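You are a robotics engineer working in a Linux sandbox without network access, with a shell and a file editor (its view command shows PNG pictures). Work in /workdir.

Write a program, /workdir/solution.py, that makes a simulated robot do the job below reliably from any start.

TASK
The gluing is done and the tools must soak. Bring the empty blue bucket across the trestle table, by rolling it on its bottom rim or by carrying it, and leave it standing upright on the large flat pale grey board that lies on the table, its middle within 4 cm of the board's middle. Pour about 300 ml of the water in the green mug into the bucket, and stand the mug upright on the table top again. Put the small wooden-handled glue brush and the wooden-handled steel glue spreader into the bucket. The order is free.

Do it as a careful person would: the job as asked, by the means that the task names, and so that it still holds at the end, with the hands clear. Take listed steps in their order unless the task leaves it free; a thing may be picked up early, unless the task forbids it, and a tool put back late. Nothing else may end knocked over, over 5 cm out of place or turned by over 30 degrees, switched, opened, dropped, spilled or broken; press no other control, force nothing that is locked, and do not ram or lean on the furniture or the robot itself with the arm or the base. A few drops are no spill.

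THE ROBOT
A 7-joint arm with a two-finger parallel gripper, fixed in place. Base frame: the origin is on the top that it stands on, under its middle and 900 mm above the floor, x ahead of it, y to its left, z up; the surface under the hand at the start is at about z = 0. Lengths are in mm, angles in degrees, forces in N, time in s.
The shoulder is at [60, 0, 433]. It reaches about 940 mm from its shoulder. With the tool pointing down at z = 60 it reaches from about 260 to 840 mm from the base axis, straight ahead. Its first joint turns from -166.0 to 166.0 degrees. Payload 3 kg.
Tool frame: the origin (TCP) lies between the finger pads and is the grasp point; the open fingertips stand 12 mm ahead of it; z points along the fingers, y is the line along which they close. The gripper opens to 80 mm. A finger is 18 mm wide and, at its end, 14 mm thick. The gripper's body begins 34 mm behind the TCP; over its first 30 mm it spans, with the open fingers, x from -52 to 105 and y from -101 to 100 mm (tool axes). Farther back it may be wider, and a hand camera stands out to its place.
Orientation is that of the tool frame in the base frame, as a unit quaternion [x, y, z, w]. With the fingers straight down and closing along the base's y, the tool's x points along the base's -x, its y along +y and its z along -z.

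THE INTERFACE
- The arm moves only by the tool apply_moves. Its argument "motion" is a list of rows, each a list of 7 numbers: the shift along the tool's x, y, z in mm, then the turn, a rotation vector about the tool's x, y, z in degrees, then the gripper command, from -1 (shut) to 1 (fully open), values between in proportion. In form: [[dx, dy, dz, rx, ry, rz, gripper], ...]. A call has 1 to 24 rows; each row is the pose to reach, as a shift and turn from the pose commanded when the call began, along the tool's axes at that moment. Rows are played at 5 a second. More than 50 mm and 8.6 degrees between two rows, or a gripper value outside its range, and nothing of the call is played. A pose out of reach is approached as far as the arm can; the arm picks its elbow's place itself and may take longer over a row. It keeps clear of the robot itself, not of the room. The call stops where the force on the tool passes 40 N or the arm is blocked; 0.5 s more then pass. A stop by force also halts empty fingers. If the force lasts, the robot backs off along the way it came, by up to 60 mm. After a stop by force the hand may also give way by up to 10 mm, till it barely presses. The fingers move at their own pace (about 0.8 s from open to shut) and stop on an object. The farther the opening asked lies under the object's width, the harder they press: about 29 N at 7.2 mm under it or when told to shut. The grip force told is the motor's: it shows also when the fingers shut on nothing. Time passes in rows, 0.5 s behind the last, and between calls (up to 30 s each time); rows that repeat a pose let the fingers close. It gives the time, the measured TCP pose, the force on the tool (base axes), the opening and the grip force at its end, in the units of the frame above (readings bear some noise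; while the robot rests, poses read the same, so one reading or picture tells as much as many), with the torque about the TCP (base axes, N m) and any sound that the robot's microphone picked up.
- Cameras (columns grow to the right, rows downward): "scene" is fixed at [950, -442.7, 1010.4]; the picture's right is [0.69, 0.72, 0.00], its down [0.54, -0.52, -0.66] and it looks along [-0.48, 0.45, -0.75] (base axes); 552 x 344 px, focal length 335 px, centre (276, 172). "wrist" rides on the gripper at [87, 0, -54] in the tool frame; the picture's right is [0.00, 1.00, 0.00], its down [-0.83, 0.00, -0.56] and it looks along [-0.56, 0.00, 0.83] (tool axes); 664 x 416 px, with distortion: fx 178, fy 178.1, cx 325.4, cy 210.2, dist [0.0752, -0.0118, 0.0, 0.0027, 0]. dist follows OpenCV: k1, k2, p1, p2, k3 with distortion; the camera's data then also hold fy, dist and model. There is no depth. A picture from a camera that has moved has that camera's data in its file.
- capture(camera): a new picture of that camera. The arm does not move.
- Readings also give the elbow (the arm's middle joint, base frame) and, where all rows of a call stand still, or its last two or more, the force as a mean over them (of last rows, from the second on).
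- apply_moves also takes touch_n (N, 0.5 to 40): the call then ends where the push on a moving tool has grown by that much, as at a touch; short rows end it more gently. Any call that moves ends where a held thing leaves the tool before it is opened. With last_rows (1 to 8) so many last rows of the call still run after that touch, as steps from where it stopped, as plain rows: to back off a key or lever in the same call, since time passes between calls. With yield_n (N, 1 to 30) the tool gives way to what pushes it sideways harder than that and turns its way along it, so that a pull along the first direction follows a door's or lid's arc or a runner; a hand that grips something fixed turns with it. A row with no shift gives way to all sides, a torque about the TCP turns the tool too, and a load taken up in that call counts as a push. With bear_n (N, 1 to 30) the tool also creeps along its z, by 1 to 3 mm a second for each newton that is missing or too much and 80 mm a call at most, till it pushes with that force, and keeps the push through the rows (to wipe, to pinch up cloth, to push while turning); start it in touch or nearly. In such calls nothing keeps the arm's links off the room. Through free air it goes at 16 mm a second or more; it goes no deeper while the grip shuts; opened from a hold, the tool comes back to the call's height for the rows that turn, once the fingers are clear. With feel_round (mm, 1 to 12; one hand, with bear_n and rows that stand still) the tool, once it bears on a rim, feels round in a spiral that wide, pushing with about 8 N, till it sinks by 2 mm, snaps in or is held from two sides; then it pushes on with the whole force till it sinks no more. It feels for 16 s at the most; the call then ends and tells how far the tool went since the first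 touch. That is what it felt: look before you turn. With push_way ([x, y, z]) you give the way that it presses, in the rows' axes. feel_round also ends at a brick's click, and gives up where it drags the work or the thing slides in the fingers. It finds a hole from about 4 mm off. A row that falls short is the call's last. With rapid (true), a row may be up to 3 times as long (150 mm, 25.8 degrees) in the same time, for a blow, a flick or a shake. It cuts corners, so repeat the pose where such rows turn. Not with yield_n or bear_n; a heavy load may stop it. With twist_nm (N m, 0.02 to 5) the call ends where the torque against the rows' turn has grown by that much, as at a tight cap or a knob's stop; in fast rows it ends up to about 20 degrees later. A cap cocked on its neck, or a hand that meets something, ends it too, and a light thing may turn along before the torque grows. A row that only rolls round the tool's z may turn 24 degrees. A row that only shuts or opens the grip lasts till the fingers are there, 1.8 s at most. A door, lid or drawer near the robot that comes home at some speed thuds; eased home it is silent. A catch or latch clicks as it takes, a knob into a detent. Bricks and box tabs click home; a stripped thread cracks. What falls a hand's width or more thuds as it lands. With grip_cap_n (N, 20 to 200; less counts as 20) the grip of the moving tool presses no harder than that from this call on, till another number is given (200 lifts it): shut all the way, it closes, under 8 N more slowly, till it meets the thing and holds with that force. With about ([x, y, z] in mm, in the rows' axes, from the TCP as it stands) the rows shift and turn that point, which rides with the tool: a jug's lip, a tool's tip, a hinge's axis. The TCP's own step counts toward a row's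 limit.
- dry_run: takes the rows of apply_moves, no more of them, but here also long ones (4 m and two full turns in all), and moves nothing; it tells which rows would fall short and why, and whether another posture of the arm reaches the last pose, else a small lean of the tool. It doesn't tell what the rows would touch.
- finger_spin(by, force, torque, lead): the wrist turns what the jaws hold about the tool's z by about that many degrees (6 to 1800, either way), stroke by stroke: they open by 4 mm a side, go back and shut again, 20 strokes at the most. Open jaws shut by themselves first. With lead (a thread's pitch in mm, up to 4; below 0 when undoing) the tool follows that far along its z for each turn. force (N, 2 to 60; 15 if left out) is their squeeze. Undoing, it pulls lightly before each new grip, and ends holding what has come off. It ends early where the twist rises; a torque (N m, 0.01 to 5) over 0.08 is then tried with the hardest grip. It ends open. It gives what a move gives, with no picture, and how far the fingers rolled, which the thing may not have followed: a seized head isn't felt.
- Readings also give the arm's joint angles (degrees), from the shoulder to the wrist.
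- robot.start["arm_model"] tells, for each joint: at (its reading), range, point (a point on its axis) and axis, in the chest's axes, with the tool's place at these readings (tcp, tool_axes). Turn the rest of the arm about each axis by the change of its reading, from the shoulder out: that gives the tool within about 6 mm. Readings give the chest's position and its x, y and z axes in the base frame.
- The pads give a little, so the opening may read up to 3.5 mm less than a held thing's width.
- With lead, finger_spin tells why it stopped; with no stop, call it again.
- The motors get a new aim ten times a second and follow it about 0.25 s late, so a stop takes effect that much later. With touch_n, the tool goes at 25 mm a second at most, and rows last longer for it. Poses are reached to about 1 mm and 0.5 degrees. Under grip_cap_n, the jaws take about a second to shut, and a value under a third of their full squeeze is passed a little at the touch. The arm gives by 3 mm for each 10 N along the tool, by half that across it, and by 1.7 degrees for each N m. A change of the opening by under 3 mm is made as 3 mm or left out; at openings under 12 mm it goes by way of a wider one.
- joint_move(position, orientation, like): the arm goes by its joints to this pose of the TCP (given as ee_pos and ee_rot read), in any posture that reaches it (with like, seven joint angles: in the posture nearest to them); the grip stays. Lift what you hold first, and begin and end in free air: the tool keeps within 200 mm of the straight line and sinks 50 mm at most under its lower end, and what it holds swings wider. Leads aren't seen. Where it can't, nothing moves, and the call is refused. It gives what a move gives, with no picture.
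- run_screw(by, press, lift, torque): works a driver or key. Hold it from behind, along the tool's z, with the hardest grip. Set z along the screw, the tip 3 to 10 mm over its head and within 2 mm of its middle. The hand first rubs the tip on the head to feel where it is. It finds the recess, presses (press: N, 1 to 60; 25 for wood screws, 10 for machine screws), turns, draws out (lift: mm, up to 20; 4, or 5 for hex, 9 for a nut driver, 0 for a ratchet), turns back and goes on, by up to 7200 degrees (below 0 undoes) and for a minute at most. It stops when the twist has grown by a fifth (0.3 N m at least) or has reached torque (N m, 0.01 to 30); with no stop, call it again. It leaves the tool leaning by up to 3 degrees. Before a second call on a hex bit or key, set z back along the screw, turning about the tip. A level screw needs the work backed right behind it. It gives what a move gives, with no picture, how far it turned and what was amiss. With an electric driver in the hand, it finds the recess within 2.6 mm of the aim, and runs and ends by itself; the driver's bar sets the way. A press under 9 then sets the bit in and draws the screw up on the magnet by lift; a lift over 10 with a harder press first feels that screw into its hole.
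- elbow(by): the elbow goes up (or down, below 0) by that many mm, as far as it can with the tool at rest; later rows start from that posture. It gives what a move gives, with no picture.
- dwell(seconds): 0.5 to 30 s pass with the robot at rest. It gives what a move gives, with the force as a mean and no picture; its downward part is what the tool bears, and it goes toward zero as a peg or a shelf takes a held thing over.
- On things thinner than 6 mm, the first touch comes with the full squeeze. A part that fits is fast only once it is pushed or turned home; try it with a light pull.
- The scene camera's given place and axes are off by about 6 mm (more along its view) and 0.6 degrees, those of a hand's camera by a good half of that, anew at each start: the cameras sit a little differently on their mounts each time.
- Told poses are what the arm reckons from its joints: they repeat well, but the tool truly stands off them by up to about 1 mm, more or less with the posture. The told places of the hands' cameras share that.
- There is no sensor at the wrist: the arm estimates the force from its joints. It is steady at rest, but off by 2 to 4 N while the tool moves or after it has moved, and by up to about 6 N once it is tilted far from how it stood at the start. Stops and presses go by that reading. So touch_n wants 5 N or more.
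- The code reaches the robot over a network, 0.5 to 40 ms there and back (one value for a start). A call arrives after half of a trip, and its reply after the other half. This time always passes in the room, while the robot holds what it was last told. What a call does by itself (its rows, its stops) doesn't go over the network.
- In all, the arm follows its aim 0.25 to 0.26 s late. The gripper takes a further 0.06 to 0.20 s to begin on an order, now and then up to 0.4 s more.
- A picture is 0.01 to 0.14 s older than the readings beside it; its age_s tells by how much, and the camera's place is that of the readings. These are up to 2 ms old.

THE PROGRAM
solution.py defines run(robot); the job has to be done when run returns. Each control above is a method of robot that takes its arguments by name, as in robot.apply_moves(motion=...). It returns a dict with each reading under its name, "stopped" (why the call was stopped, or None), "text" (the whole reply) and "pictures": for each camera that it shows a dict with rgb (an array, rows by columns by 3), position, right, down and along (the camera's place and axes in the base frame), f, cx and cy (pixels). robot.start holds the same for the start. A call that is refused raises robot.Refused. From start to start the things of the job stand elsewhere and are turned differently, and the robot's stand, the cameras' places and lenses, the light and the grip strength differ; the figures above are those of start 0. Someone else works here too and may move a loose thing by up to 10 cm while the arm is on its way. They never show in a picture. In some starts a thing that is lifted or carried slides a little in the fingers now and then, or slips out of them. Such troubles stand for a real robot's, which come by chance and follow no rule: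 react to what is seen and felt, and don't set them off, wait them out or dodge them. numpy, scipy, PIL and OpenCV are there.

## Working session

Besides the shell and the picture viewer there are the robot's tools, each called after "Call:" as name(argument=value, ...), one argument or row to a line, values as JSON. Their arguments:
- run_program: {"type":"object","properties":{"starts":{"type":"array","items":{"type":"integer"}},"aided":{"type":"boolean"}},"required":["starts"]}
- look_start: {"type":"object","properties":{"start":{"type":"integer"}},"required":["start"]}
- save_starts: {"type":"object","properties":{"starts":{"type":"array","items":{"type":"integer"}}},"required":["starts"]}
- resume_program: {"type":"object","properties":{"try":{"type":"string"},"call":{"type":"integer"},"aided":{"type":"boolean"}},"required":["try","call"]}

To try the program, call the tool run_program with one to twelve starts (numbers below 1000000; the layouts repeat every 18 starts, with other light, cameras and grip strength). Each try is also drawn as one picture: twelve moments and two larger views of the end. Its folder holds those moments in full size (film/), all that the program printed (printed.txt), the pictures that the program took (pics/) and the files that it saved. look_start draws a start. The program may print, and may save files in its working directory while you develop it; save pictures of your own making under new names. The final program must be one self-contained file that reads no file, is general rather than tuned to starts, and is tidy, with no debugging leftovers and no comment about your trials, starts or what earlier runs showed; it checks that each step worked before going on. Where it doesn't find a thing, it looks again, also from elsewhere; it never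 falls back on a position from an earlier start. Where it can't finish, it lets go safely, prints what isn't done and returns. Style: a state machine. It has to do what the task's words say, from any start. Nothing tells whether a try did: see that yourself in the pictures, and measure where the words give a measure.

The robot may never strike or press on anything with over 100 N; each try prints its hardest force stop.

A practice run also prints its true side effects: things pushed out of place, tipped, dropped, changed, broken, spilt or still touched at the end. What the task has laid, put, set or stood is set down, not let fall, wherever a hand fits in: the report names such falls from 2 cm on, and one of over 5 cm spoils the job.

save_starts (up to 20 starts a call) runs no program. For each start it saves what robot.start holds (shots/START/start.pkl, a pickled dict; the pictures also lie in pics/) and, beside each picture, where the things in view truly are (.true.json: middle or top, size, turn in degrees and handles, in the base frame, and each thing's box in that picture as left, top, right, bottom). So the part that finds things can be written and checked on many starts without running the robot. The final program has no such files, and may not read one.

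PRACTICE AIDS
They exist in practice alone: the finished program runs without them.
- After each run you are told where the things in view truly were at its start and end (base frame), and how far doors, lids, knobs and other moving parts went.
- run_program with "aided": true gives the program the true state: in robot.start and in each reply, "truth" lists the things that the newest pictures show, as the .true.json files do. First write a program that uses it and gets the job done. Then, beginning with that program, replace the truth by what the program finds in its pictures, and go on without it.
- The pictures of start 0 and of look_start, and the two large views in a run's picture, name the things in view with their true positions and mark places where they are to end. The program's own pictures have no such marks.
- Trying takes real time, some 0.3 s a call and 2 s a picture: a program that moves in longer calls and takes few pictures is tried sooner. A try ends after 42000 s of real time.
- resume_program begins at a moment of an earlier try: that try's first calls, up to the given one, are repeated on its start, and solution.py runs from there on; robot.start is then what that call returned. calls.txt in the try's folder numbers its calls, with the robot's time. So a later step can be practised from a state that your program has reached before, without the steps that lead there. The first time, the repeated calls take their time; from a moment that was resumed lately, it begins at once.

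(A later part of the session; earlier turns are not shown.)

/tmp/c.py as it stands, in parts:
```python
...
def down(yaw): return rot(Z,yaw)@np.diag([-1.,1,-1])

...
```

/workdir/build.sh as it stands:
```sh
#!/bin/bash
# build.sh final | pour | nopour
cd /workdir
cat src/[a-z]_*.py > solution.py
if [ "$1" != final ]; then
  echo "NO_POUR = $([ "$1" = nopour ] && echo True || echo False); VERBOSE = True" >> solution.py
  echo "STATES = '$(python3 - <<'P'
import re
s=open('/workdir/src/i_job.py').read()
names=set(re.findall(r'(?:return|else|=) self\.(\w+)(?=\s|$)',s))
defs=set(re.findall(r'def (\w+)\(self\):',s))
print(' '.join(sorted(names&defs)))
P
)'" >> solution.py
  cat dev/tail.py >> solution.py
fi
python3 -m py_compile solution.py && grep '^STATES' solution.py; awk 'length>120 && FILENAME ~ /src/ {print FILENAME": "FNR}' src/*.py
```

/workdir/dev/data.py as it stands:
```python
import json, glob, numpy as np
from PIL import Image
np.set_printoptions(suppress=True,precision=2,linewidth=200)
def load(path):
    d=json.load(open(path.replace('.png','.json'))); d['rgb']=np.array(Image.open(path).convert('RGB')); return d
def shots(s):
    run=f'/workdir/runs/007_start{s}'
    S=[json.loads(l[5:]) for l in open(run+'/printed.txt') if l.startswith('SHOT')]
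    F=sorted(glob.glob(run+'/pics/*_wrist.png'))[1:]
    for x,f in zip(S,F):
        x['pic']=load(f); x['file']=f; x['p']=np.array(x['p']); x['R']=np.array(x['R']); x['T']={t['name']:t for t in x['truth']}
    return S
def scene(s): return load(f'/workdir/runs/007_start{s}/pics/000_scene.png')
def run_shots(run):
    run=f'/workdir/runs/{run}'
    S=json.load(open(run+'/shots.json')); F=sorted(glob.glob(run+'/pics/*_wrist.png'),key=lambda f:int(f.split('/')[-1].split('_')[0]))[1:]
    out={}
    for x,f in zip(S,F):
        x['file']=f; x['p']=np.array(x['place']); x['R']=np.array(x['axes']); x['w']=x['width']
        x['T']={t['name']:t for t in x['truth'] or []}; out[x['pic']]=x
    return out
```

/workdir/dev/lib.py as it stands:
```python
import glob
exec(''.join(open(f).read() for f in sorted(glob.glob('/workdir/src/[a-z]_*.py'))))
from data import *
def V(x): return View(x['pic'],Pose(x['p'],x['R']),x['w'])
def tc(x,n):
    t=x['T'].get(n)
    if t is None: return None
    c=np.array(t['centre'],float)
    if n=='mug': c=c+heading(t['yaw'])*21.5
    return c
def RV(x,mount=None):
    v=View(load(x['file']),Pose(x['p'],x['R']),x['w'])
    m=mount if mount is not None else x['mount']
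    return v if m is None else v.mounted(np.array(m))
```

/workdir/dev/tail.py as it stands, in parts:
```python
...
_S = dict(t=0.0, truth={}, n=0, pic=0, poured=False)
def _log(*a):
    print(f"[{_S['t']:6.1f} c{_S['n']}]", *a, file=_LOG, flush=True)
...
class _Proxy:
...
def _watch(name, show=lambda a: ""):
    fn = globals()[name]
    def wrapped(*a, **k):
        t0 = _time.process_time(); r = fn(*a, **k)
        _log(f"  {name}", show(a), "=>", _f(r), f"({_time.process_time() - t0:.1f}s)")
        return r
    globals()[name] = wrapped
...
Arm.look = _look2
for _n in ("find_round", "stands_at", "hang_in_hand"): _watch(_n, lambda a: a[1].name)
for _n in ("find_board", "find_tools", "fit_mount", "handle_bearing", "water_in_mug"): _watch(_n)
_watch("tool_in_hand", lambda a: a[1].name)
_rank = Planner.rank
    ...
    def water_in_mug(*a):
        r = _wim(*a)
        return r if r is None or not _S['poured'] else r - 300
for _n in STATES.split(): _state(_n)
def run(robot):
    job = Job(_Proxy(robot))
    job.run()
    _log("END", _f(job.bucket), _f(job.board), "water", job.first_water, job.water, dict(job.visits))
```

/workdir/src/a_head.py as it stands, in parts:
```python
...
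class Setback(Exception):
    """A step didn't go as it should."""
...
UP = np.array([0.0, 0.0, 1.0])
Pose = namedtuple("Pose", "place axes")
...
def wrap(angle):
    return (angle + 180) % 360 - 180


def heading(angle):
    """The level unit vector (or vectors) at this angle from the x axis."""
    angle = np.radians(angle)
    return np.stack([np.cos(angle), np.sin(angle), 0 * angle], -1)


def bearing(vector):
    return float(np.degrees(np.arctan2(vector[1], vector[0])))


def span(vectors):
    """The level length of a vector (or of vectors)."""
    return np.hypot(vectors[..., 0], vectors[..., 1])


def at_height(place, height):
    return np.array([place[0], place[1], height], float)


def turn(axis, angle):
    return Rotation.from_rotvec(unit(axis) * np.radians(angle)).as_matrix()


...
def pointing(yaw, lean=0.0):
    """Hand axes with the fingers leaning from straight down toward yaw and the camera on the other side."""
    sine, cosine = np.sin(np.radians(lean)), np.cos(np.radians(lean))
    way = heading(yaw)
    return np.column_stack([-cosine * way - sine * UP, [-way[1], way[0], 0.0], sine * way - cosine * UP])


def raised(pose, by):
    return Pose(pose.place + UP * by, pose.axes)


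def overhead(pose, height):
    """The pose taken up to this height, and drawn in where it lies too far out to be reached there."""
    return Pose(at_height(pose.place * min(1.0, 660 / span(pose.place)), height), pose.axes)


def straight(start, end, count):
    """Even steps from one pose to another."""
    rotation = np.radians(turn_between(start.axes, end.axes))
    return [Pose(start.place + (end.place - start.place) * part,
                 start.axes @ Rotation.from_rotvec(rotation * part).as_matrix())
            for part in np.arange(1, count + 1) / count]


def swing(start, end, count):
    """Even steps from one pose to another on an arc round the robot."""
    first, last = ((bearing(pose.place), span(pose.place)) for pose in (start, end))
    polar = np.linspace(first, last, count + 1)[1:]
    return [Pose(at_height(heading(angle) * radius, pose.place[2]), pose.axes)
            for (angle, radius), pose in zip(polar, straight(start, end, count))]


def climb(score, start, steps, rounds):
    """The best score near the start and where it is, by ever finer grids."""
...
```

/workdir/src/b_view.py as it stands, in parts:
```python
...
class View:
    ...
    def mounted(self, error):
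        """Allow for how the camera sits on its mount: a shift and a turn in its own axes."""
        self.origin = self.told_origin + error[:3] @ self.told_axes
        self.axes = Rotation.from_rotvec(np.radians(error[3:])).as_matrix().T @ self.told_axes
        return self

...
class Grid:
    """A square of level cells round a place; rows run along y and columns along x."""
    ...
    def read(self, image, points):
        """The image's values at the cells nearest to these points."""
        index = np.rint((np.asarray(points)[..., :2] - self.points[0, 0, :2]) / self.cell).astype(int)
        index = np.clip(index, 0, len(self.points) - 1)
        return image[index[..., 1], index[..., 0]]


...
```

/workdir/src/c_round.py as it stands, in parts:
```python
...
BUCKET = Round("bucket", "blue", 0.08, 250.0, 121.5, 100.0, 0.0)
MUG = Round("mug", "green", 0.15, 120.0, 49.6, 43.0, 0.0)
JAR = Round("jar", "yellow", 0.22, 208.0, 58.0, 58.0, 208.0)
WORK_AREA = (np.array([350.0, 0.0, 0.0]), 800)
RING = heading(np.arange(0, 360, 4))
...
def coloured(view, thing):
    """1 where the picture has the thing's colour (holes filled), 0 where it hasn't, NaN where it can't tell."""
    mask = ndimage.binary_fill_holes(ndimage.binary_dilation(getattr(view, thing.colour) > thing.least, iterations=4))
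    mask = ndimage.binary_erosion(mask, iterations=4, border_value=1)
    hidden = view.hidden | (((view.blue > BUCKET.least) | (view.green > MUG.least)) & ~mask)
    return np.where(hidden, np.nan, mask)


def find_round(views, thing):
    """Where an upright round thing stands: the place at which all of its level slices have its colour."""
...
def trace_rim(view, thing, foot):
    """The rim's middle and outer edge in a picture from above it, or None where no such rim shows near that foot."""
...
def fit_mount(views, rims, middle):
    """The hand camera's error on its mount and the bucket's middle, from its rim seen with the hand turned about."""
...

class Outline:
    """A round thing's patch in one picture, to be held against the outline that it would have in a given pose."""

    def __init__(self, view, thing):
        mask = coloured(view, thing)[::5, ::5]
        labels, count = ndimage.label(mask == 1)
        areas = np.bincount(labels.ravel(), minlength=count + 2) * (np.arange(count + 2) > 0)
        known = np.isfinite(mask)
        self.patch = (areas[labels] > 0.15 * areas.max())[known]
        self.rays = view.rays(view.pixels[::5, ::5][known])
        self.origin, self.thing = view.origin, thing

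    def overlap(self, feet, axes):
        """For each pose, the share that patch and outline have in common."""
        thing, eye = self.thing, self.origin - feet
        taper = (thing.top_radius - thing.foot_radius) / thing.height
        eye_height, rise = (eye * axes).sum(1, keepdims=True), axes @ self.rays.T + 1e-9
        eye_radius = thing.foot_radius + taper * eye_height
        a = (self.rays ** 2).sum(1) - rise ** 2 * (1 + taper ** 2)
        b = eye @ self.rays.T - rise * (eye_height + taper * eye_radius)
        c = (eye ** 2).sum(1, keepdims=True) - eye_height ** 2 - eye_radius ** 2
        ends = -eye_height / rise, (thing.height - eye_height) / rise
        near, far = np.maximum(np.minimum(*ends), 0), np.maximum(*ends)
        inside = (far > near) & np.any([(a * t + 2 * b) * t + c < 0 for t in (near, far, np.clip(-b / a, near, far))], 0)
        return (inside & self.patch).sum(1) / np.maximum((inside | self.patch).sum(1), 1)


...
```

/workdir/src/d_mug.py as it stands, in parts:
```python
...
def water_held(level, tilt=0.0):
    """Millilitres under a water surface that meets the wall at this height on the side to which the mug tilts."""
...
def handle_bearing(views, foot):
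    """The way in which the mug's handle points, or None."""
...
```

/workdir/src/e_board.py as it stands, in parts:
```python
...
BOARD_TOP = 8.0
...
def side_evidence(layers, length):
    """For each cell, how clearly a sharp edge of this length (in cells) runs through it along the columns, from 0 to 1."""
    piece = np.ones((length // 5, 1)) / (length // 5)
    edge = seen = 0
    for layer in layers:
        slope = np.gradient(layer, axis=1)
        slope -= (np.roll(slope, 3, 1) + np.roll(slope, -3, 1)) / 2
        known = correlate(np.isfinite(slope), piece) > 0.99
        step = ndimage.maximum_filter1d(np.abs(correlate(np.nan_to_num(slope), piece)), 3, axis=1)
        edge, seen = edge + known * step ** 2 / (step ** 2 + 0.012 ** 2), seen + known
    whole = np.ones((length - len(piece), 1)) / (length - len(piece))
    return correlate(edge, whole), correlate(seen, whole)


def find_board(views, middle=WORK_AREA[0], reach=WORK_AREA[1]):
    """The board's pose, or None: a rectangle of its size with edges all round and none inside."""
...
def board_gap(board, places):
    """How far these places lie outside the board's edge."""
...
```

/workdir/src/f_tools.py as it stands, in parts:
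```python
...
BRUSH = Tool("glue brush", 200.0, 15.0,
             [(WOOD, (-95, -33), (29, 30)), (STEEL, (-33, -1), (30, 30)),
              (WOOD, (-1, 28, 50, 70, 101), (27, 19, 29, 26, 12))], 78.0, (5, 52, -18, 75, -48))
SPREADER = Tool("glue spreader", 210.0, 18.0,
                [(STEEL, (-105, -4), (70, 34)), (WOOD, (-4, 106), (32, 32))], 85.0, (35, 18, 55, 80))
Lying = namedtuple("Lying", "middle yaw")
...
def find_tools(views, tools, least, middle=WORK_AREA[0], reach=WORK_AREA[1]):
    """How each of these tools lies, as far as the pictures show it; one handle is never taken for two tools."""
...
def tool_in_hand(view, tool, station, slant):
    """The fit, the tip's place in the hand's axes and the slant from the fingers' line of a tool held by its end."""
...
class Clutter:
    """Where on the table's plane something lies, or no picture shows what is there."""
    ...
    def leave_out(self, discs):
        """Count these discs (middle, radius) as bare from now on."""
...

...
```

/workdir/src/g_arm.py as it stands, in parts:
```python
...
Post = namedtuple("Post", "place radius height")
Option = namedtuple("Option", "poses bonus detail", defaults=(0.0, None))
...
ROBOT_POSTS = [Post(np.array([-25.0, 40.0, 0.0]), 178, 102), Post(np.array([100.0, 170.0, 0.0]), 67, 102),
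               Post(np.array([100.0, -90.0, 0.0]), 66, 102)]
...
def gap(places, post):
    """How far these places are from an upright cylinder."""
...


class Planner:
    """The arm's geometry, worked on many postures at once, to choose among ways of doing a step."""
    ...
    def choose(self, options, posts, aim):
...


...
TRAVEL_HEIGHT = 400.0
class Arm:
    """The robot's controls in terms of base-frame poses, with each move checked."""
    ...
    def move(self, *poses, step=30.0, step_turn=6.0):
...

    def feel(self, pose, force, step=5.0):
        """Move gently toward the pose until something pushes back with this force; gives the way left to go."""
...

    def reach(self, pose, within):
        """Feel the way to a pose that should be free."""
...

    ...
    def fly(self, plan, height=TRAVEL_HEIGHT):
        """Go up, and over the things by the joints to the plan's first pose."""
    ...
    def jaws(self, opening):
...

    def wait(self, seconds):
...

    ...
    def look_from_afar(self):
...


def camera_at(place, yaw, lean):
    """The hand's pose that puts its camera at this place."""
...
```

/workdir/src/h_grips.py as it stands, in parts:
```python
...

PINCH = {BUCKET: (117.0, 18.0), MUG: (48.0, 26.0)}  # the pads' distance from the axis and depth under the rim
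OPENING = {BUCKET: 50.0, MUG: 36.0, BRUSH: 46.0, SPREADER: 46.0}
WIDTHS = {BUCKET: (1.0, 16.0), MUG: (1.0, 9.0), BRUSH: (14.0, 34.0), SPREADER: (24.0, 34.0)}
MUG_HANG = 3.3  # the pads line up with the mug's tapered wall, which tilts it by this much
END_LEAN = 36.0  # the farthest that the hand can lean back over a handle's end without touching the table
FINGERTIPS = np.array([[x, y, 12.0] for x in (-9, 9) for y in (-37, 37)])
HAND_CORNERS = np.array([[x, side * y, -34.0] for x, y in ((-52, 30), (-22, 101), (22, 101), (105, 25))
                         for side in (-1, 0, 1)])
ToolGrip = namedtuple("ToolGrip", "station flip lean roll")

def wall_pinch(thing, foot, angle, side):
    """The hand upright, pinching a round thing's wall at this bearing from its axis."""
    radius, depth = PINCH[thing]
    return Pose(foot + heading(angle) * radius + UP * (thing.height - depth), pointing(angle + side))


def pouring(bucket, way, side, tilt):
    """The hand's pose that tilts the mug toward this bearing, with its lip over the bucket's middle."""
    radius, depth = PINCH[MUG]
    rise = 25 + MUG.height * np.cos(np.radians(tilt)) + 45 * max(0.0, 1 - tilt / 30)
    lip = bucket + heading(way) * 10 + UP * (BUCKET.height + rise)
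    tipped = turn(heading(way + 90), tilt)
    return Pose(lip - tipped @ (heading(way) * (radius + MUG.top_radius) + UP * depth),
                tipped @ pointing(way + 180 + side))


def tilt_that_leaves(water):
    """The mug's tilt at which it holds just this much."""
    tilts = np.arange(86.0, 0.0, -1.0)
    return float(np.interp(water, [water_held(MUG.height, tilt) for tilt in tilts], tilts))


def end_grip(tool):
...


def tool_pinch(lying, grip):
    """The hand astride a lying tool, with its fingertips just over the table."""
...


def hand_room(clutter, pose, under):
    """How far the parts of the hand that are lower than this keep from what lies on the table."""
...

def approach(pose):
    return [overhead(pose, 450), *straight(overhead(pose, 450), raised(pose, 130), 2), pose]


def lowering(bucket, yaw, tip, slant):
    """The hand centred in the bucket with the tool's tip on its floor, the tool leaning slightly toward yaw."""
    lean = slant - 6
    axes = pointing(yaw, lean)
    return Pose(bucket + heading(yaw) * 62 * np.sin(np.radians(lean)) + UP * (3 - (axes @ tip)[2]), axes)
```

View /tmp/m.png

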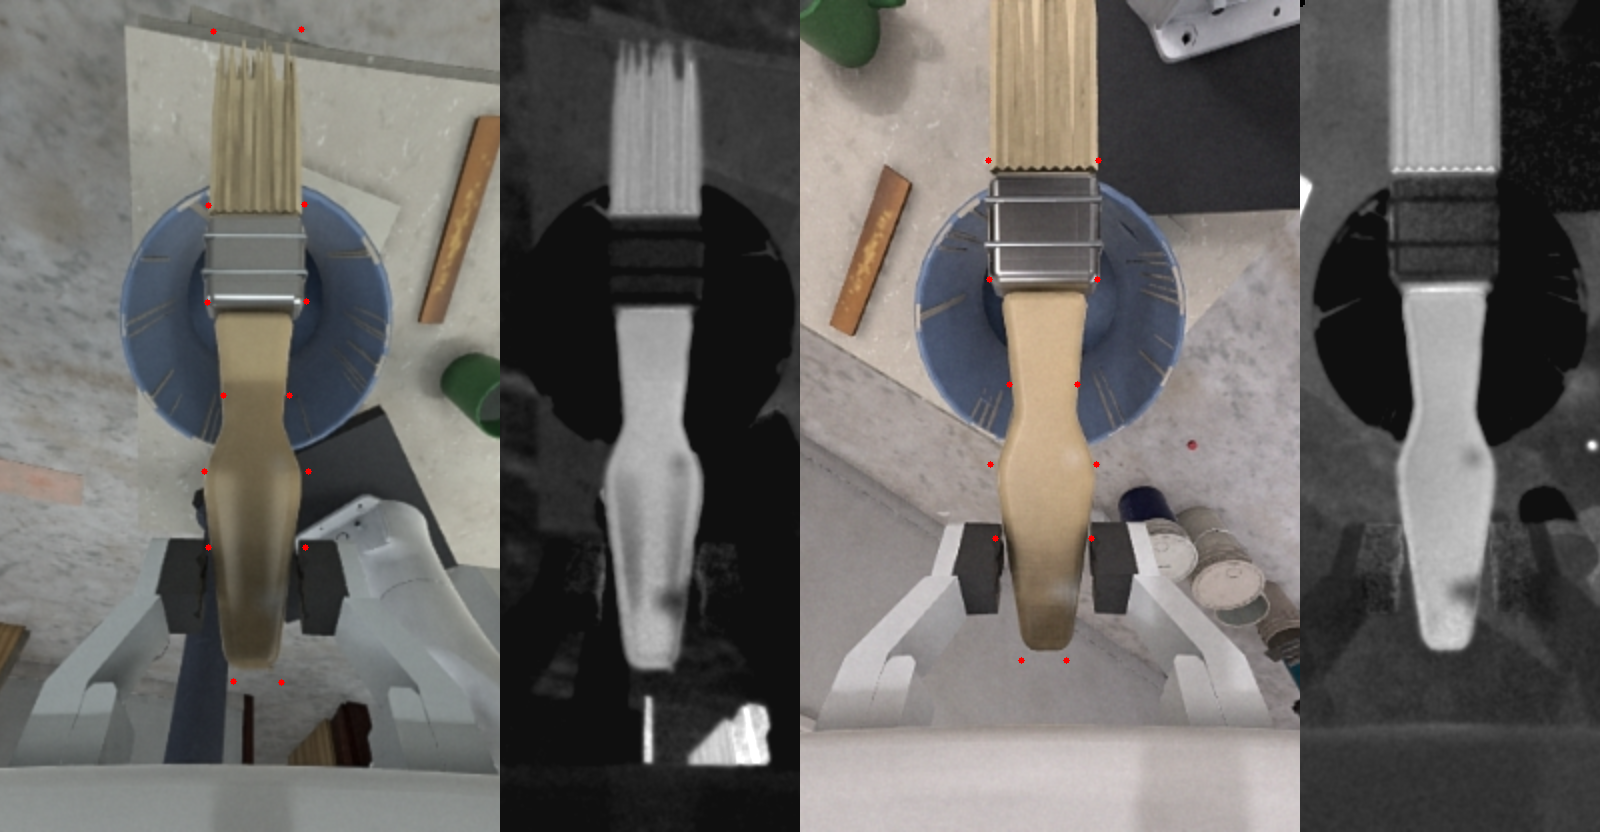

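```bash
cd /workdir; python3 - <<'EOF'
def sub(f,a,b):
    s=open(f).read(); assert a in s,(f,a); open(f,'w').write(s.replace(a,b))
f='src/c_round.py'
s=open(f).read()
s=s[:s.index('class Outline:')]+'''def outline_fit(view, thing, foot):
    """How well a picture fits the outline of the thing standing upright near this place, and where it then stands."""
    mask = coloured(view, thing)[::5, ::5]
    labels, count = ndimage.label(mask == 1)
    areas = np.bincount(labels.ravel(), minlength=count + 2) * (np.arange(count + 2) > 0)
    known = np.isfinite(mask)
    patch = (areas[labels] > 0.15 * areas.max())[known]
    rays = view.rays(view.pixels[::5, ::5][known])
    heights = np.linspace(0, thing.height, 16)
    slices = [view.origin[:2] + rays[:, :2] * (foot[2] + height - view.origin[2]) / np.minimum(rays[:, 2:], -1e-3)
              for height in heights]
    radii = np.interp(heights, (0, thing.height), (thing.foot_radius, thing.top_radius))

    def overlap(feet):
        inside = np.any([span(hits - feet[:, None]) < radius for hits, radius in zip(slices, radii)], 0)
        return (inside & patch).sum(1) / np.maximum((inside | patch).sum(1), 1)

    fit, place = climb(overlap, foot[:2], (10, 10), 3)
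    return fit, at_height(place, foot[2])


def stands_at(view, thing, foot, within):
    fit, place = outline_fit(view, thing, foot)
    return fit > 0.7 and span(place - foot) < within


def likeness(before, now, thing):
    """The share that a held thing's patches in two pictures of the hand's camera have in common."""
    first, second = (getattr(view, thing.colour) > thing.least for view in (before, now))
    return (first & second).sum() / max((first | second).sum(), 1)
'''
open(f,'w').write(s)

f='src/h_grips.py'
s=open(f).read()
a=s.index('PINCH = {'); b=s.index('OPENING =')
s=s[:a]+'''WallPinch = namedtuple("WallPinch", "radius depth lean")
PINCH = {BUCKET: WallPinch(117.4, 13.0, 6.0), MUG: WallPinch(46.7, 26.0, 3.5)}
'''+s[b:]
s=s.replace("MUG_HANG = 3.3  # the pads line up with the mug's tapered wall, which tilts it by this much\n","")
a=s.index('def wall_pinch'); b=s.index('def tilt_that_leaves')
s=s[:a]+'''def wall_pinch(thing, foot, angle, side):
    """The hand pinching a round thing's wall at this bearing from its axis, with the fingers along its taper."""
    radius, depth, lean = PINCH[thing]
    return Pose(foot + heading(angle) * radius + UP * (thing.height - depth),
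                turn(heading(angle + 90), lean) @ pointing(angle + side))


def pouring(bucket, way, side, tilt):
    """The hand's pose that tilts the mug toward this bearing, with its lip over the bucket's middle."""
    rise = 25 + MUG.height * np.cos(np.radians(tilt)) + 45 * max(0.0, 1 - tilt / 30)
    lip = bucket + heading(way) * 10 + UP * (BUCKET.height + rise)
    upright = wall_pinch(MUG, -heading(way) * MUG.top_radius - UP * MUG.height, way + 180, side)
    tipped = turn(heading(way + 90), tilt)
    return Pose(lip + tipped @ upright.place, tipped @ upright.axes)


'''+s[b:]
a=s.index('def approach'); b=s.index('def lowering')
s=s[:a]+'''def approach(pose):
    top = overhead(pose, TOOL_HEIGHT)
    return [top, *straight(top, raised(pose, 130), 2), pose]


def laying(tool, lying, grip):
    """The hand's way down on an arc round the tool's far end, which lays the tool flat even if it hangs down."""
    pose = tool_pinch(lying, grip)
    far_end = -heading(lying.yaw) * np.sign(grip.station) * (tool.length / 2 + abs(grip.station))
    arc = [Pose(pose.place + far_end * (1 - np.cos(angle)) + UP * span(far_end) * np.sin(angle), pose.axes)
           for angle in np.radians(np.arange(90, -1, -15))]
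    return [overhead(arc[0], TOOL_HEIGHT), *arc]


'''+s[b:]
s=s.replace("FINGERTIPS =","TOOL_HEIGHT = 500.0  # from here on a hanging tool clears the bucket\nFINGERTIPS =")
open(f,'w').write(s)
EOF
cat > src/i_job.py <<'EOF'


# ---------------------------------------------------------------- the job

POUR = 300.0
Held = namedtuple("Held", "thing plan grip view")


class Job:
    """A state machine: each state is a method that does one step, checks it and returns the next state."""

    def __init__(self, robot):
        self.refused = robot.Refused
        self.arm, self.planner = Arm(robot), Planner(robot.start)
        self.views, self.clutter = [], None
        self.bucket = self.board = self.mug = self.mug_handle = self.jar = None
        self.bucket_home = self.bucket_placed = self.table = None
        self.pinched_at = []
        self.first_water = self.water = self.last_tilt = None
        self.clinging = 27.0
        self.lying, self.soaking, self.ferried, self.blocked = {}, {}, set(), []
        self.held, self.opening = None, 80.0
        self.visits = Counter()

    def run(self):
        state = self.survey
        while state is not None:
            self.visits[state.__name__] += 1
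            try:
                state = state()
            except (Setback, self.refused) as trouble:
                print(f"Setback in {state.__name__}: {trouble}")
                self.visits["setbacks"] += 1
                state = self.recover
            if state is not None and (self.visits["setbacks"] > 11 or self.visits[state.__name__] > 24):
                state = self.give_up

    # ---- what is known

    def posts(self, without=None):
        posts = list(ROBOT_POSTS)
        if self.bucket is not None and without is not BUCKET:
            posts.append(Post(self.bucket, BUCKET.top_radius, self.bucket[2] + BUCKET.height))
        if self.mug is not None and without is not MUG:
            posts.append(Post(self.mug, 53, MUG.height))
            handle = (self.mug, 95) if self.mug_handle is None else (self.mug + heading(self.mug_handle) * 70, 25)
            posts.append(Post(*handle, 108))
        if self.jar is not None:
            posts.append(Post(self.jar, 85, JAR.height))
        return posts

    def poured(self):
        return 0.0 if self.first_water is None else self.first_water - self.water

    def needs_water(self):
        return self.first_water is None or (self.poured() < POUR - 30 and self.water > 30)

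    def tools_left(self):
        return [tool for tool in (BRUSH, SPREADER) if tool not in self.soaking]

    def next_step(self):
        if self.bucket_placed is None:
            return self.grip_bucket
        if self.needs_water():
            return self.inspect_mug
        return self.grip_tool if self.tools_left() else self.finish

    def on_table(self, places):
        """How far these places lie inside the area spanned by things that stood on the table."""
        return -(places[..., :2] @ self.table[:, :2].T + self.table[:, 2]).max(-1)

    def free_places(self, room):
        places = Grid(*WORK_AREA, 30).points.reshape(-1, 3)
        return places[(self.clutter.room(places) > room) & (self.on_table(places) > 55)
                      & (board_gap(self.board, places) > 90) & (span(places) > 300) & (span(places) < 680)]

    # ---- looking

    def go_and_look(self, poses, aim, height=TRAVEL_HEIGHT):
        self.arm.fly(self.planner.choose([Option([pose]) for pose in poses], self.posts(), aim), height)
        return self.arm.look()

    def sweep(self, radius, height, bearings):
        """Pictures of the table from these bearings, taken from the nearer end on."""
        bearings = sorted(bearings, reverse=bearing(self.arm.pose.place) > np.mean(bearings))
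        return [self.go_and_look([camera_at(at_height(heading(angle) * radius, height), angle, -17)], "look round")
                for angle in bearings]

    def search(self, find, name):
        """What the finder makes of the latest pictures, or else of new ones from other places."""
        found = find(self.views)
        for radius, height in ((600, 520), (380, 700)):
            if found is None:
                found = find(self.sweep(radius, height, range(-75, 100, 34)))
        if found is None:
            raise Setback(f"the {name} is nowhere to be seen")
        return found

    def rim_of(self, thing, view, foot):
        seen = find_round([view], thing)
        rim = None if seen is None or span(seen - foot) > 45 else trace_rim(view, thing, at_height(seen, foot[2]))
        if rim is None:
            raise Setback(f"the {thing.name} no longer stands where it was")
        return rim

    # ---- gripping and letting go

    def open_to(self, opening):
        self.opening = opening
        self.arm.jaws(opening)

    def close_on(self, thing, plan, grip):
        self.arm.reach(grip, 4)
        self.arm.jaws(0)
        least, most = WIDTHS[thing]
        if not least < self.arm.width < most:
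            raise Setback(f"the fingers missed the {thing.name}")
        self.held = Held(thing, plan, grip, self.arm.look())

    def pinch_wall(self, thing, foot, plan):
        grip = plan.poses[1]
        self.arm.fly(plan)
        self.open_to(OPENING[thing])
        self.arm.move(raised(grip, PINCH[thing].depth + 36), step=20)
        if not stands_at(self.arm.look(), thing, foot, 10):
            raise Setback(f"the {thing.name} no longer stands where it was")
        self.close_on(thing, plan, grip)

    def check_hold(self, least):
        """Make sure that the round thing in the hand still looks as when it was gripped; gives the picture."""
        thing, view = self.held.thing, self.arm.look()
        same = likeness(self.held.view, view, thing)
        if self.arm.width < WIDTHS[thing][0] or same < 0.3:
            raise Setback(f"the {thing.name} isn't in the hand")
        if same < least:
            raise Setback(f"the {thing.name} has slid in the fingers")
        return view

    def set_down(self, pose, highest=50.0):
        """Lower what the hand holds until the table bears it, open the fingers and draw them out."""
        thing = self.held.thing
        beyond, force = (10, 12 if thing is BUCKET else 9) if thing in PINCH else (1.5, 8)
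        if self.arm.pose.place[2] > pose.place[2] + 70:
            self.arm.move(raised(pose, 65), step=15, step_turn=3)
        end = raised(pose, -beyond)
        if all(self.arm.feel(end, force, step=3) > beyond + most for most in (8, highest)):
            raise Setback(f"something is under the {thing.name}")
        self.held = None
        self.arm.jaws(self.opening)
        self.arm.move(raised(self.arm.pose, 70), step=15)

    def lay_down(self, plan):
        self.arm.fly(plan, TOOL_HEIGHT)
        self.arm.move(plan.poses[1])
        self.arm.move(*plan.poses[2:-1], step=12)
        self.set_down(plan.poses[-1], highest=np.inf)

    def put_back(self):
        thing, plan, grip, _ = self.held
        here = self.arm.pose
        if thing in PINCH and span(here.place - grip.place) > 30:
            height = max(here.place[2], plan.poses[2].place[2])
            yaw = bearing(here.axes[:, 0]) - bearing(grip.axes[:, 0])
            level = Pose(at_height(here.place, height), turn(UP, yaw) @ grip.axes)
            way = swing(level, Pose(at_height(grip.place, height), grip.axes), 12)
            self.arm.move(level, *way, step=15, step_turn=2)
        elif thing not in PINCH:
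            plans = self.plan_laying(thing, plan.detail)
            if plans:
                return self.lay_down(plans[0])
            self.arm.fly(plan, TOOL_HEIGHT)
            self.arm.move(raised(grip, 200))
            self.arm.feel(raised(grip, 60), 8)
        return self.set_down(grip, highest=np.inf)

    def let_go(self):
        """Put back what is still in the hand, open the fingers and go up."""
        if self.held is not None and self.arm.width > WIDTHS[self.held.thing][0] / 2:
            self.put_back()
        self.held = None
        self.arm.jaws(self.opening)
        self.arm.rise()

    # ---- states: finding things

    def survey(self):
        self.arm.rise()
        self.open_to(80)
        self.views = self.sweep(500, 620, (-45, 10, 65))
        self.clutter = Clutter(self.views)
        self.bucket = self.search(lambda views: find_round(views, BUCKET), BUCKET.name)
        self.mug = self.search(lambda views: find_round(views, MUG), MUG.name)
        self.mug_handle = handle_bearing(self.views, self.mug)
        self.lying = find_tools(self.views, self.tools_left(), 0.45)
        jar = find_round(self.views + [self.arm.look_from_afar()], JAR)
        self.jar = self.jar if jar is None else jar
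        if self.board is None:
            self.board = self.search(find_board, "board")
            self.bucket_home = self.bucket
            marks = [np.zeros(3), self.board.middle, *(lying.middle for lying in self.lying.values()),
                     *(self.bucket + RING * BUCKET.foot_radius), *(self.mug + RING * MUG.foot_radius)]
            self.table = ConvexHull(np.array(marks)[:, :2]).equations
        return self.inspect_bucket

    def inspect_bucket(self):
        foot = at_height(self.bucket, BOARD_TOP if board_gap(self.board, self.bucket) < -40 else 0)

        def look(roll):
            return self.go_and_look([Pose(foot + UP * 420, pointing(bearing(foot) + roll))], "look into the bucket")

        views = [look(roll) for roll in ((-60, 45, 165) if self.arm.mount is None else (20,))]
        rims = [self.rim_of(BUCKET, view, foot) for view in views]
        if self.arm.mount is None:
            mount = fit_mount(views, [pixels for _, pixels in rims], rims[0][0])
            rims = [self.rim_of(BUCKET, view.mounted(mount), foot) for view in views]
            if max(span(rim - rims[0][0]) for rim, _ in rims) > 3:
                raise Setback("the bucket moved while it was being measured")
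            self.arm.mount = mount
            self.views = [view.mounted(mount) for view in self.views]
        self.bucket = at_height(rims[-1][0], foot[2])
        if self.bucket_placed is not None and span(self.bucket - self.bucket_placed) < 4:
            return self.next_step()
        return self.inspect_board

    def inspect_board(self):
        middle = self.board.middle
        flanks = self.sweep(span(middle), 620, bearing(middle) + np.array([-36, 36]))
        seen = find_board(self.views + flanks, middle, 360)
        if seen is not None and (span(seen.middle - middle) > 20 or board_gap(seen, self.bucket) > 100):
            self.board = seen
        lenient = self.bucket_placed is not None or self.visits["carry_bucket"] > 2
        placed = span(self.bucket - self.board.middle) < (33 if lenient else 27)
        self.bucket_placed = self.bucket if placed else None
        return self.next_step()

    # ---- states: the bucket

    def grip_bucket(self):
        start, goal, posts = self.bucket, self.board.middle, self.posts(without=BUCKET)
        nearest = min(posts, key=lambda post: gap(goal, post))
        goal = goal + heading(bearing(goal - nearest.place)) * np.clip(120 - gap(goal, nearest), 0, 16)
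        way = np.array([pose.place for pose in swing(Pose(start, np.eye(3)), Pose(goal, np.eye(3)), 20)])
        near = [post.height for post in posts if span(way - post.place).min() < post.radius + 150]
        lift = 50 + max([25, *near]) * (span(goal - start) > 80)
        options = []
        for angle, side in product(range(0, 360, 20), (90, -90)):
            first, last = (wall_pinch(BUCKET, foot, bearing(foot) + angle, side) for foot in (start, goal))
            swung = np.array([foot + heading(bearing(foot) + angle) * 45 + UP * 90 for foot in (start, goal)])
            room = min(gap(swung, post).min() for post in posts) - 110
            again = any(abs(wrap(bearing(start) + angle - earlier)) < 30 for earlier in self.pinched_at)
            poses = [overhead(first, TRAVEL_HEIGHT), first, raised(first, lift),
                     *swing(raised(first, lift), raised(last, lift), 6), last]
            options.append(Option(poses, 0.5 * min(room, 40) - 10 * again, bearing(start) + angle))
        plan = self.planner.choose(options, posts, "carry the bucket")
        self.pinched_at.append(plan.detail)
        self.pinch_wall(BUCKET, start, plan)
        return self.carry_bucket

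    def carry_bucket(self):
        poses, grip = self.held.plan.poses, self.held.grip
        fit, foot = outline_fit(self.held.view, BUCKET, self.bucket)
        shifted = poses[-1].axes @ grip.axes.T @ (foot - self.bucket) * (fit > 0.85)
        above, end = (Pose(pose.place - shifted, pose.axes) for pose in poses[-2:])
        self.arm.move(raised(grip, 45), step=6)
        self.arm.move(poses[2], step=12)
        self.check_hold(0.5)
        self.arm.move(*poses[3:-2], above, step=20, step_turn=3)
        self.set_down(end)
        return self.survey

    # ---- states: the water

    def inspect_mug(self):
        poses = [camera_at(at_height(self.mug, 275), yaw, lean) for yaw in range(0, 360, 30) for lean in (-34, -26)]
        plan = self.planner.choose([Option([overhead(pose, TRAVEL_HEIGHT), pose]) for pose in poses],
                                   self.posts(), "look into the mug")
        self.arm.fly(plan)
        self.open_to(80)
        far = self.arm.look()
        self.rim_of(MUG, far, self.mug)
        self.arm.move(plan.poses[1])
        near = self.arm.look()
        rim, pixels = self.rim_of(MUG, near, self.mug)
        self.mug = at_height(rim, 0)
        self.mug_handle = handle_bearing([far, near], self.mug)
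        water = water_in_mug(near, rim, pixels)
        if water is None or self.mug_handle is None:
            raise Setback("the mug's water or handle can't be made out")
        self.water = water
        self.first_water = self.first_water or water
        if self.last_tilt is not None:
            self.clinging = float(np.clip(water - water_held(MUG.height, self.last_tilt), 0, 70))
        return self.grip_mug if self.needs_water() else self.survey

    def grip_mug(self):
        tilt = tilt_that_leaves(self.first_water - POUR - self.clinging)
        options = []
        for angle, side, swivel in product(range(0, 360, 15), (90, -90), range(-90, 91, 30)):
            if 45 < abs(wrap(angle - self.mug_handle)) < 120:
                grip = wall_pinch(MUG, self.mug, angle, side)
                way = angle + 180 + bearing(self.bucket) - bearing(self.mug) + swivel
                over = pouring(self.bucket, way, side, 0)
                top = Pose(at_height(grip.place, over.place[2]), grip.axes)
                poses = [top, grip, top, *swing(top, over, 5),
                         *(pouring(self.bucket, way, side, part * tilt) for part in (0.25, 0.5, 0.75, 1))]
                options.append(Option(poses, -0.03 * abs(swivel), (way, side, tilt)))
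        self.pinch_wall(MUG, self.mug, self.planner.choose(options, self.posts(without=MUG), "pour"))
        return self.pour

    def pour(self):
        poses, (way, side, tilt) = self.held.plan.poses, self.held.plan.detail
        least = 0.5

        def tip(start, end, rate):
            tilts = np.linspace(start, end, int(np.ceil(abs(end - start) / rate * 5)) + 1)[1:]
            self.arm.move(*(pouring(self.bucket, way, side, angle) for angle in tilts))

        self.arm.move(raised(self.held.grip, 50), step=5)
        self.arm.move(raised(self.held.grip, 110), step=12)
        self.check_hold(least)
        self.arm.move(*poses[2:8], step=15, step_turn=2)
        if not stands_at(self.check_hold(least), BUCKET, self.bucket, 20):
            raise Setback("the bucket no longer stands where it was")
        brim = max(0.0, tilt_that_leaves(self.water) - 8)
        tip(0, brim, 10)
        self.last_tilt = tilt
        tip(brim, tilt, 3)
        self.arm.wait(3)
        tip(tilt, 0, 10)
        self.arm.wait(2)
        return self.return_mug

    def return_mug(self):
        """Stand the mug where it was, or, if it was in the way of a tool, on a free place."""
        here, grip = self.arm.pose, self.held.grip
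        handles = np.array([lying.middle + heading(lying.yaw) * 50 for lying in self.lying.values()]).reshape(-1, 3)

        def option(foot, swivel, bonus):
            turned = turn(UP, bearing(foot) - bearing(self.mug) + swivel)
            end = Pose(foot + turned @ (grip.place - self.mug), turned @ grip.axes)
            way = swing(here, Pose(at_height(end.place, here.place[2]), end.axes), 6)
            return Option([here, *way, end], bonus, foot)

        plans = []
        if any(span(handles - self.mug) < 210):
            options = [option(foot, swivel, 0.15 * min(span(handles - foot).min(), 300)
                              + 0.15 * min(span(foot - self.bucket_home), 280) - 0.03 * abs(swivel))
                       for foot in self.free_places(100) for swivel in (-40, 0, 40)]
            plans = self.planner.rank(options, self.posts(without=MUG))
        chosen = plans[0] if plans else option(self.mug, 0, 0)
        self.arm.move(*chosen.poses[1:-1], step=15, step_turn=2)
        self.set_down(chosen.poses[-1])
        self.mug, self.mug_handle = chosen.detail, None
        return self.inspect_mug

    # ---- states: the tools

    def plan_end_grip(self, tool, lying):
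        pose = tool_pinch(lying, end_grip(tool))
        if tool not in self.ferried and hand_room(self.clutter, pose, 20) < 8:
            return []
        return self.planner.rank([Option(approach(pose), 0, end_grip(tool))], self.posts())

    def plan_any_grip(self, tool, lying):
        options = []
        for rank, flip, lean, roll in product(range(len(tool.stations)), (0, 180), range(-40, 20, 8), (0, -7, 7)):
            grip = ToolGrip(tool.stations[rank], flip, lean, roll)
            pose = tool_pinch(lying, grip)
            if pose.place[2] + (HAND_CORNERS @ pose.axes[2]).min() > 9:
                bonus = 2 * min(hand_room(self.clutter, pose, 20), 10) - 4 * rank - 0.1 * abs(lean) - abs(roll)
                options.append(Option(approach(pose), bonus, grip))
        return next(([plan] for plan in self.planner.rank(options, self.posts())[:8]
                     if self.plan_laying(tool, plan.detail)), [])

    def plan_laying(self, tool, grip):
        """Ways to lay a tool held with this grip on a free place where it can then be gripped by its end."""
        options = []
        for middle, yaw in product(self.free_places(50), range(0, 360, 20)):
            line = middle + heading(yaw) * np.linspace(-100, 100, 7)[:, None]
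            if self.on_table(line).min() > 0 and self.clutter.room(line).min() > 45:
                pose = tool_pinch(Lying(middle, yaw), end_grip(tool))
                room = min(self.clutter.room(line).min() - 30, hand_room(self.clutter, pose, 45))
                options.append(Option(approach(pose), 0.5 * min(room, 50) + 0.2 * min(self.on_table(line).min(), 60),
                                      Lying(middle, yaw)))
        regrips = self.planner.rank(sorted(options, key=lambda option: -option.bonus)[:900], self.posts())[:200]
        return self.planner.rank([Option(laying(tool, regrip.detail, grip), -0.1 * rank, regrip.detail)
                                  for rank, regrip in enumerate(regrips)], self.posts())

    def grip_tool(self):
        left = self.tools_left()
        tool = next((tool for tool in left if tool in self.ferried), left[self.visits["setbacks"] // 3 % len(left)])
        if tool not in self.lying:
            self.lying[tool] = self.search(lambda views: find_tools(views, left, 0.5).get(tool), tool.name)
        lying = self.lying[tool]
        self.clutter.leave_out([(lying.middle + heading(lying.yaw) * station, 28) for station in range(-90, 101, 10)])
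        plans = self.plan_end_grip(tool, lying) or self.plan_any_grip(tool, lying)
        if not plans:
            raise Setback(f"there is no safe way to pick up the {tool.name}")
        plan, grip = plans[0], plans[0].poses[-1]
        self.arm.fly(plan)
        self.open_to(OPENING[tool])
        for height in (130, 40):
            self.arm.move(raised(grip, height))
            seen = find_tools([self.arm.look()], left, 0.65, lying.middle, 200).get(tool)
            if seen is None or span(seen.middle - lying.middle) > 20 or abs(wrap(seen.yaw - lying.yaw)) > 10:
                raise Setback(f"the {tool.name} no longer lies where it was")
            grip = tool_pinch(seen, plan.detail)
        self.arm.move(raised(grip, 30), step=12)
        self.close_on(tool, plan, grip)
        self.arm.move(raised(grip, 130), step=12)
        if self.arm.width < WIDTHS[tool][0]:
            raise Setback(f"the {tool.name} isn't in the hand")
        return self.soak_tool if plan.detail == end_grip(tool) else self.ferry_tool

    def ferry_tool(self):
        tool = self.held.thing
        self.lay_down(self.plan_laying(tool, self.held.plan.detail)[0])
        self.ferried.add(tool)
        return self.survey

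    def held_tool(self, view):
        """The held tool's tip and slant."""
        tool = self.held.thing
        fit, tip, slant = tool_in_hand(view, tool, tool.end_station, 90 - END_LEAN)
        if self.arm.width < WIDTHS[tool][0] or fit < 0.4 or not 10 < slant < 63 or np.linalg.norm(tip) < 160:
            raise Setback(f"the {tool.name} has slid in the fingers")
        return tip, slant

    def soak_tool(self):
        tool, foot = self.held.thing, self.bucket
        beside = [Pose(foot + heading(yaw + side) * 230 + UP * (TOOL_HEIGHT + 10), pointing(yaw, -8))
                  for yaw, side in product(range(0, 360, 30), (90, -90))]
        view = self.go_and_look(beside, "look at the bucket", TOOL_HEIGHT)
        if not stands_at(view, BUCKET, foot, 10):
            raise Setback("the bucket no longer stands where it was")
        tip, slant = self.held_tool(view)
        options = []
        for yaw in range(0, 360, 10):
            low = lowering(foot, yaw, tip, slant)
            bonus = -sum(0.6 * abs(abs(wrap(yaw - other)) - 125) for other in self.soaking.values())
            bonus -= 40 * sum(abs(wrap(yaw - other)) < 35 for other in self.blocked)
            top = Pose(at_height(low.place, TOOL_HEIGHT + 20), low.axes)
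            options.append(Option([top, raised(low, 150), low], bonus, yaw))
        plan = self.planner.choose(options, self.posts(without=BUCKET), f"lower the {tool.name} into the bucket")
        self.arm.fly(plan, TOOL_HEIGHT)
        if np.linalg.norm(self.held_tool(self.arm.look())[0] - tip) > 20:
            return self.soak_tool
        self.arm.move(plan.poses[1], step=15)
        end = raised(plan.poses[2], -12)
        if all(self.arm.feel(end, 7) > 12 + most for most in (10, 35)):
            self.blocked.append(plan.detail)
            self.arm.move(plan.poses[0], step=15)
            return self.soak_tool
        self.arm.move(raised(self.arm.pose, -1.5))
        self.held = None
        self.open_to(52)
        self.arm.move(plan.poses[1], step=10)
        self.arm.move(plan.poses[0])
        self.soaking[tool] = plan.detail
        self.ferried.discard(tool)
        return self.survey

    # ---- states: recovering and ending

    def recover(self):
        self.let_go()
        return self.survey

    def give_up(self):
        try:
            self.let_go()
        except (Setback, self.refused) as trouble:
            print(f"Couldn't clear the hand: {trouble}")
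        return self.report()

    def finish(self):
        self.arm.rise(520)
        return self.report()

    def report(self):
        undone = [f"the {tool.name} isn't in the bucket" for tool in self.tools_left()]
        if abs(self.poured() - POUR) > 50:
            undone.insert(0, f"about {self.poured():.0f} ml were poured instead of {POUR:.0f}")
        if self.bucket_placed is None:
            undone.insert(0, "the bucket isn't on the board's middle")
        print("Not done: " + "; ".join(undone) if undone else
              f"Done: the bucket is {span(self.bucket - self.board.middle):.0f} mm from the board's middle "
              f"and holds about {self.poured():.0f} ml and both tools.")


def run(robot):
    Job(robot).run()
EOF
python3 - <<'EOF'
s=open('/workdir/dev/tail.py').read()
s=s.replace('''for _n in ("find_round", "stands_at", "hang_in_hand"): _watch(_n, lambda a: a[1].name)''','''for _n in ("find_round", "outline_fit"): _watch(_n, lambda a: a[1].name)
def _tr(name):
    t = _S['truth'].get(name)
    return "" if t is None else f"{name} true {t['centre']} yaw {t['yaw']} tilt {t.get('tilt')}"
_watch("likeness", lambda a: _tr({'bucket': 'washing bucket', 'mug': 'mug'}[a[2].name]))''')
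s=s.replace('''_watch("tool_in_hand", lambda a: a[1].name)''','''_watch("tool_in_hand", lambda a: _tr(a[1].name))''')
s=s.replace("def run(robot):",'''_lay = Job.lay_down
def _lay2(self, plan):
    self.arm.look(); _log("  before laying", _tr(self.held.thing.name), self.arm.pose.place)
    return _lay(self, plan)
Job.lay_down = _lay2
def run(robot):''')
open('/workdir/dev/tail.py','w').write(s)
EOF
./build.sh nopour; cd dev; cat > t17.py <<'EOF'
from lib import *
for run in ('008_start0','008_start1','008_start2','008_start17'):
    S=run_shots(run); n=0
    for k,x in S.items():
        if x['state'] in('grip_bucket','grip_mug') and n<5:
            th,nm=(BUCKET,'washing bucket') if x['state']=='grip_bucket' else (MUG,'mug'); n+=1
            c=tc(x,nm); c[2]-=th.height/2
            f,p=outline_fit(RV(x),th,c+[5,-4,0]); print(run,k,th.name,round(f,2),p-c)
EOF
python3 t17.py
```

```text
STATES = 'carry_bucket ferry_tool finish give_up grip_bucket grip_mug grip_tool inspect_board inspect_bucket inspect_mug pour recover return_mug soak_tool survey'
src/e_board.py: 17
008_start0 14 bucket 0.98 [0.6 4.4 0. ]
008_start0 29 bucket 0.98 [0.6 4.4 0. ]
008_start0 44 bucket 0.98 [-3.4  0.   0. ]
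008_start0 142 mug 0.82 [-1.   1.6  0. ]
008_start1 8 bucket 0.96 [2.6 0.  0. ]
008_start1 16 bucket 0.98 [1. 0. 0.]
008_start1 25 bucket 0.97 [-5.  0.  0.]
008_start1 36 mug 0.92 [1.  1.6 0. ]
008_start1 46 mug 0.92 [1.  0.4 0. ]
008_start2 14 bucket 0.97 [1.  1.6 0. ]
008_start2 31 mug 0.76 [2.2 1.6 0. ]
008_start2 46 mug 0.77 [0.6 0.  0. ]
008_start2 61 mug 0.83 [2.6 2.  0. ]
008_start2 70 mug 0.81 [2.6 2.  0. ]
008_start17 8 bucket 0.98 [ 1. -4.  0.]
008_start17 19 mug 0.86 [3.4 2.  0. ]
008_start17 28 mug 0.86 [2.6 1.6 0. ]
008_start17 37 mug 0.87 [1. 2. 0.]
008_start17 46 mug 0.87 [1.8 2.  0. ]
```

```bash
cd /workdir; sed -i 's/return fit > 0.7 and span(place - foot) < within/return fit > 0.6 and span(place - foot) < within/' src/c_round.py; python3 - <<'EOF'
f='/workdir/src/e_board.py'
s=open(f).read()
s=s.replace('"""For each cell, how clearly a sharp edge of this length (in cells) runs through it along the columns, from 0 to 1."""','"""For each cell, how much of a sharp edge of this length (in cells) shows along its column, and how much could."""')
open(f,'w').write(s)
EOF
./build.sh nopour
```

```text
STATES = 'carry_bucket ferry_tool finish give_up grip_bucket grip_mug grip_tool inspect_board inspect_bucket inspect_mug pour recover return_mug soak_tool survey'
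```

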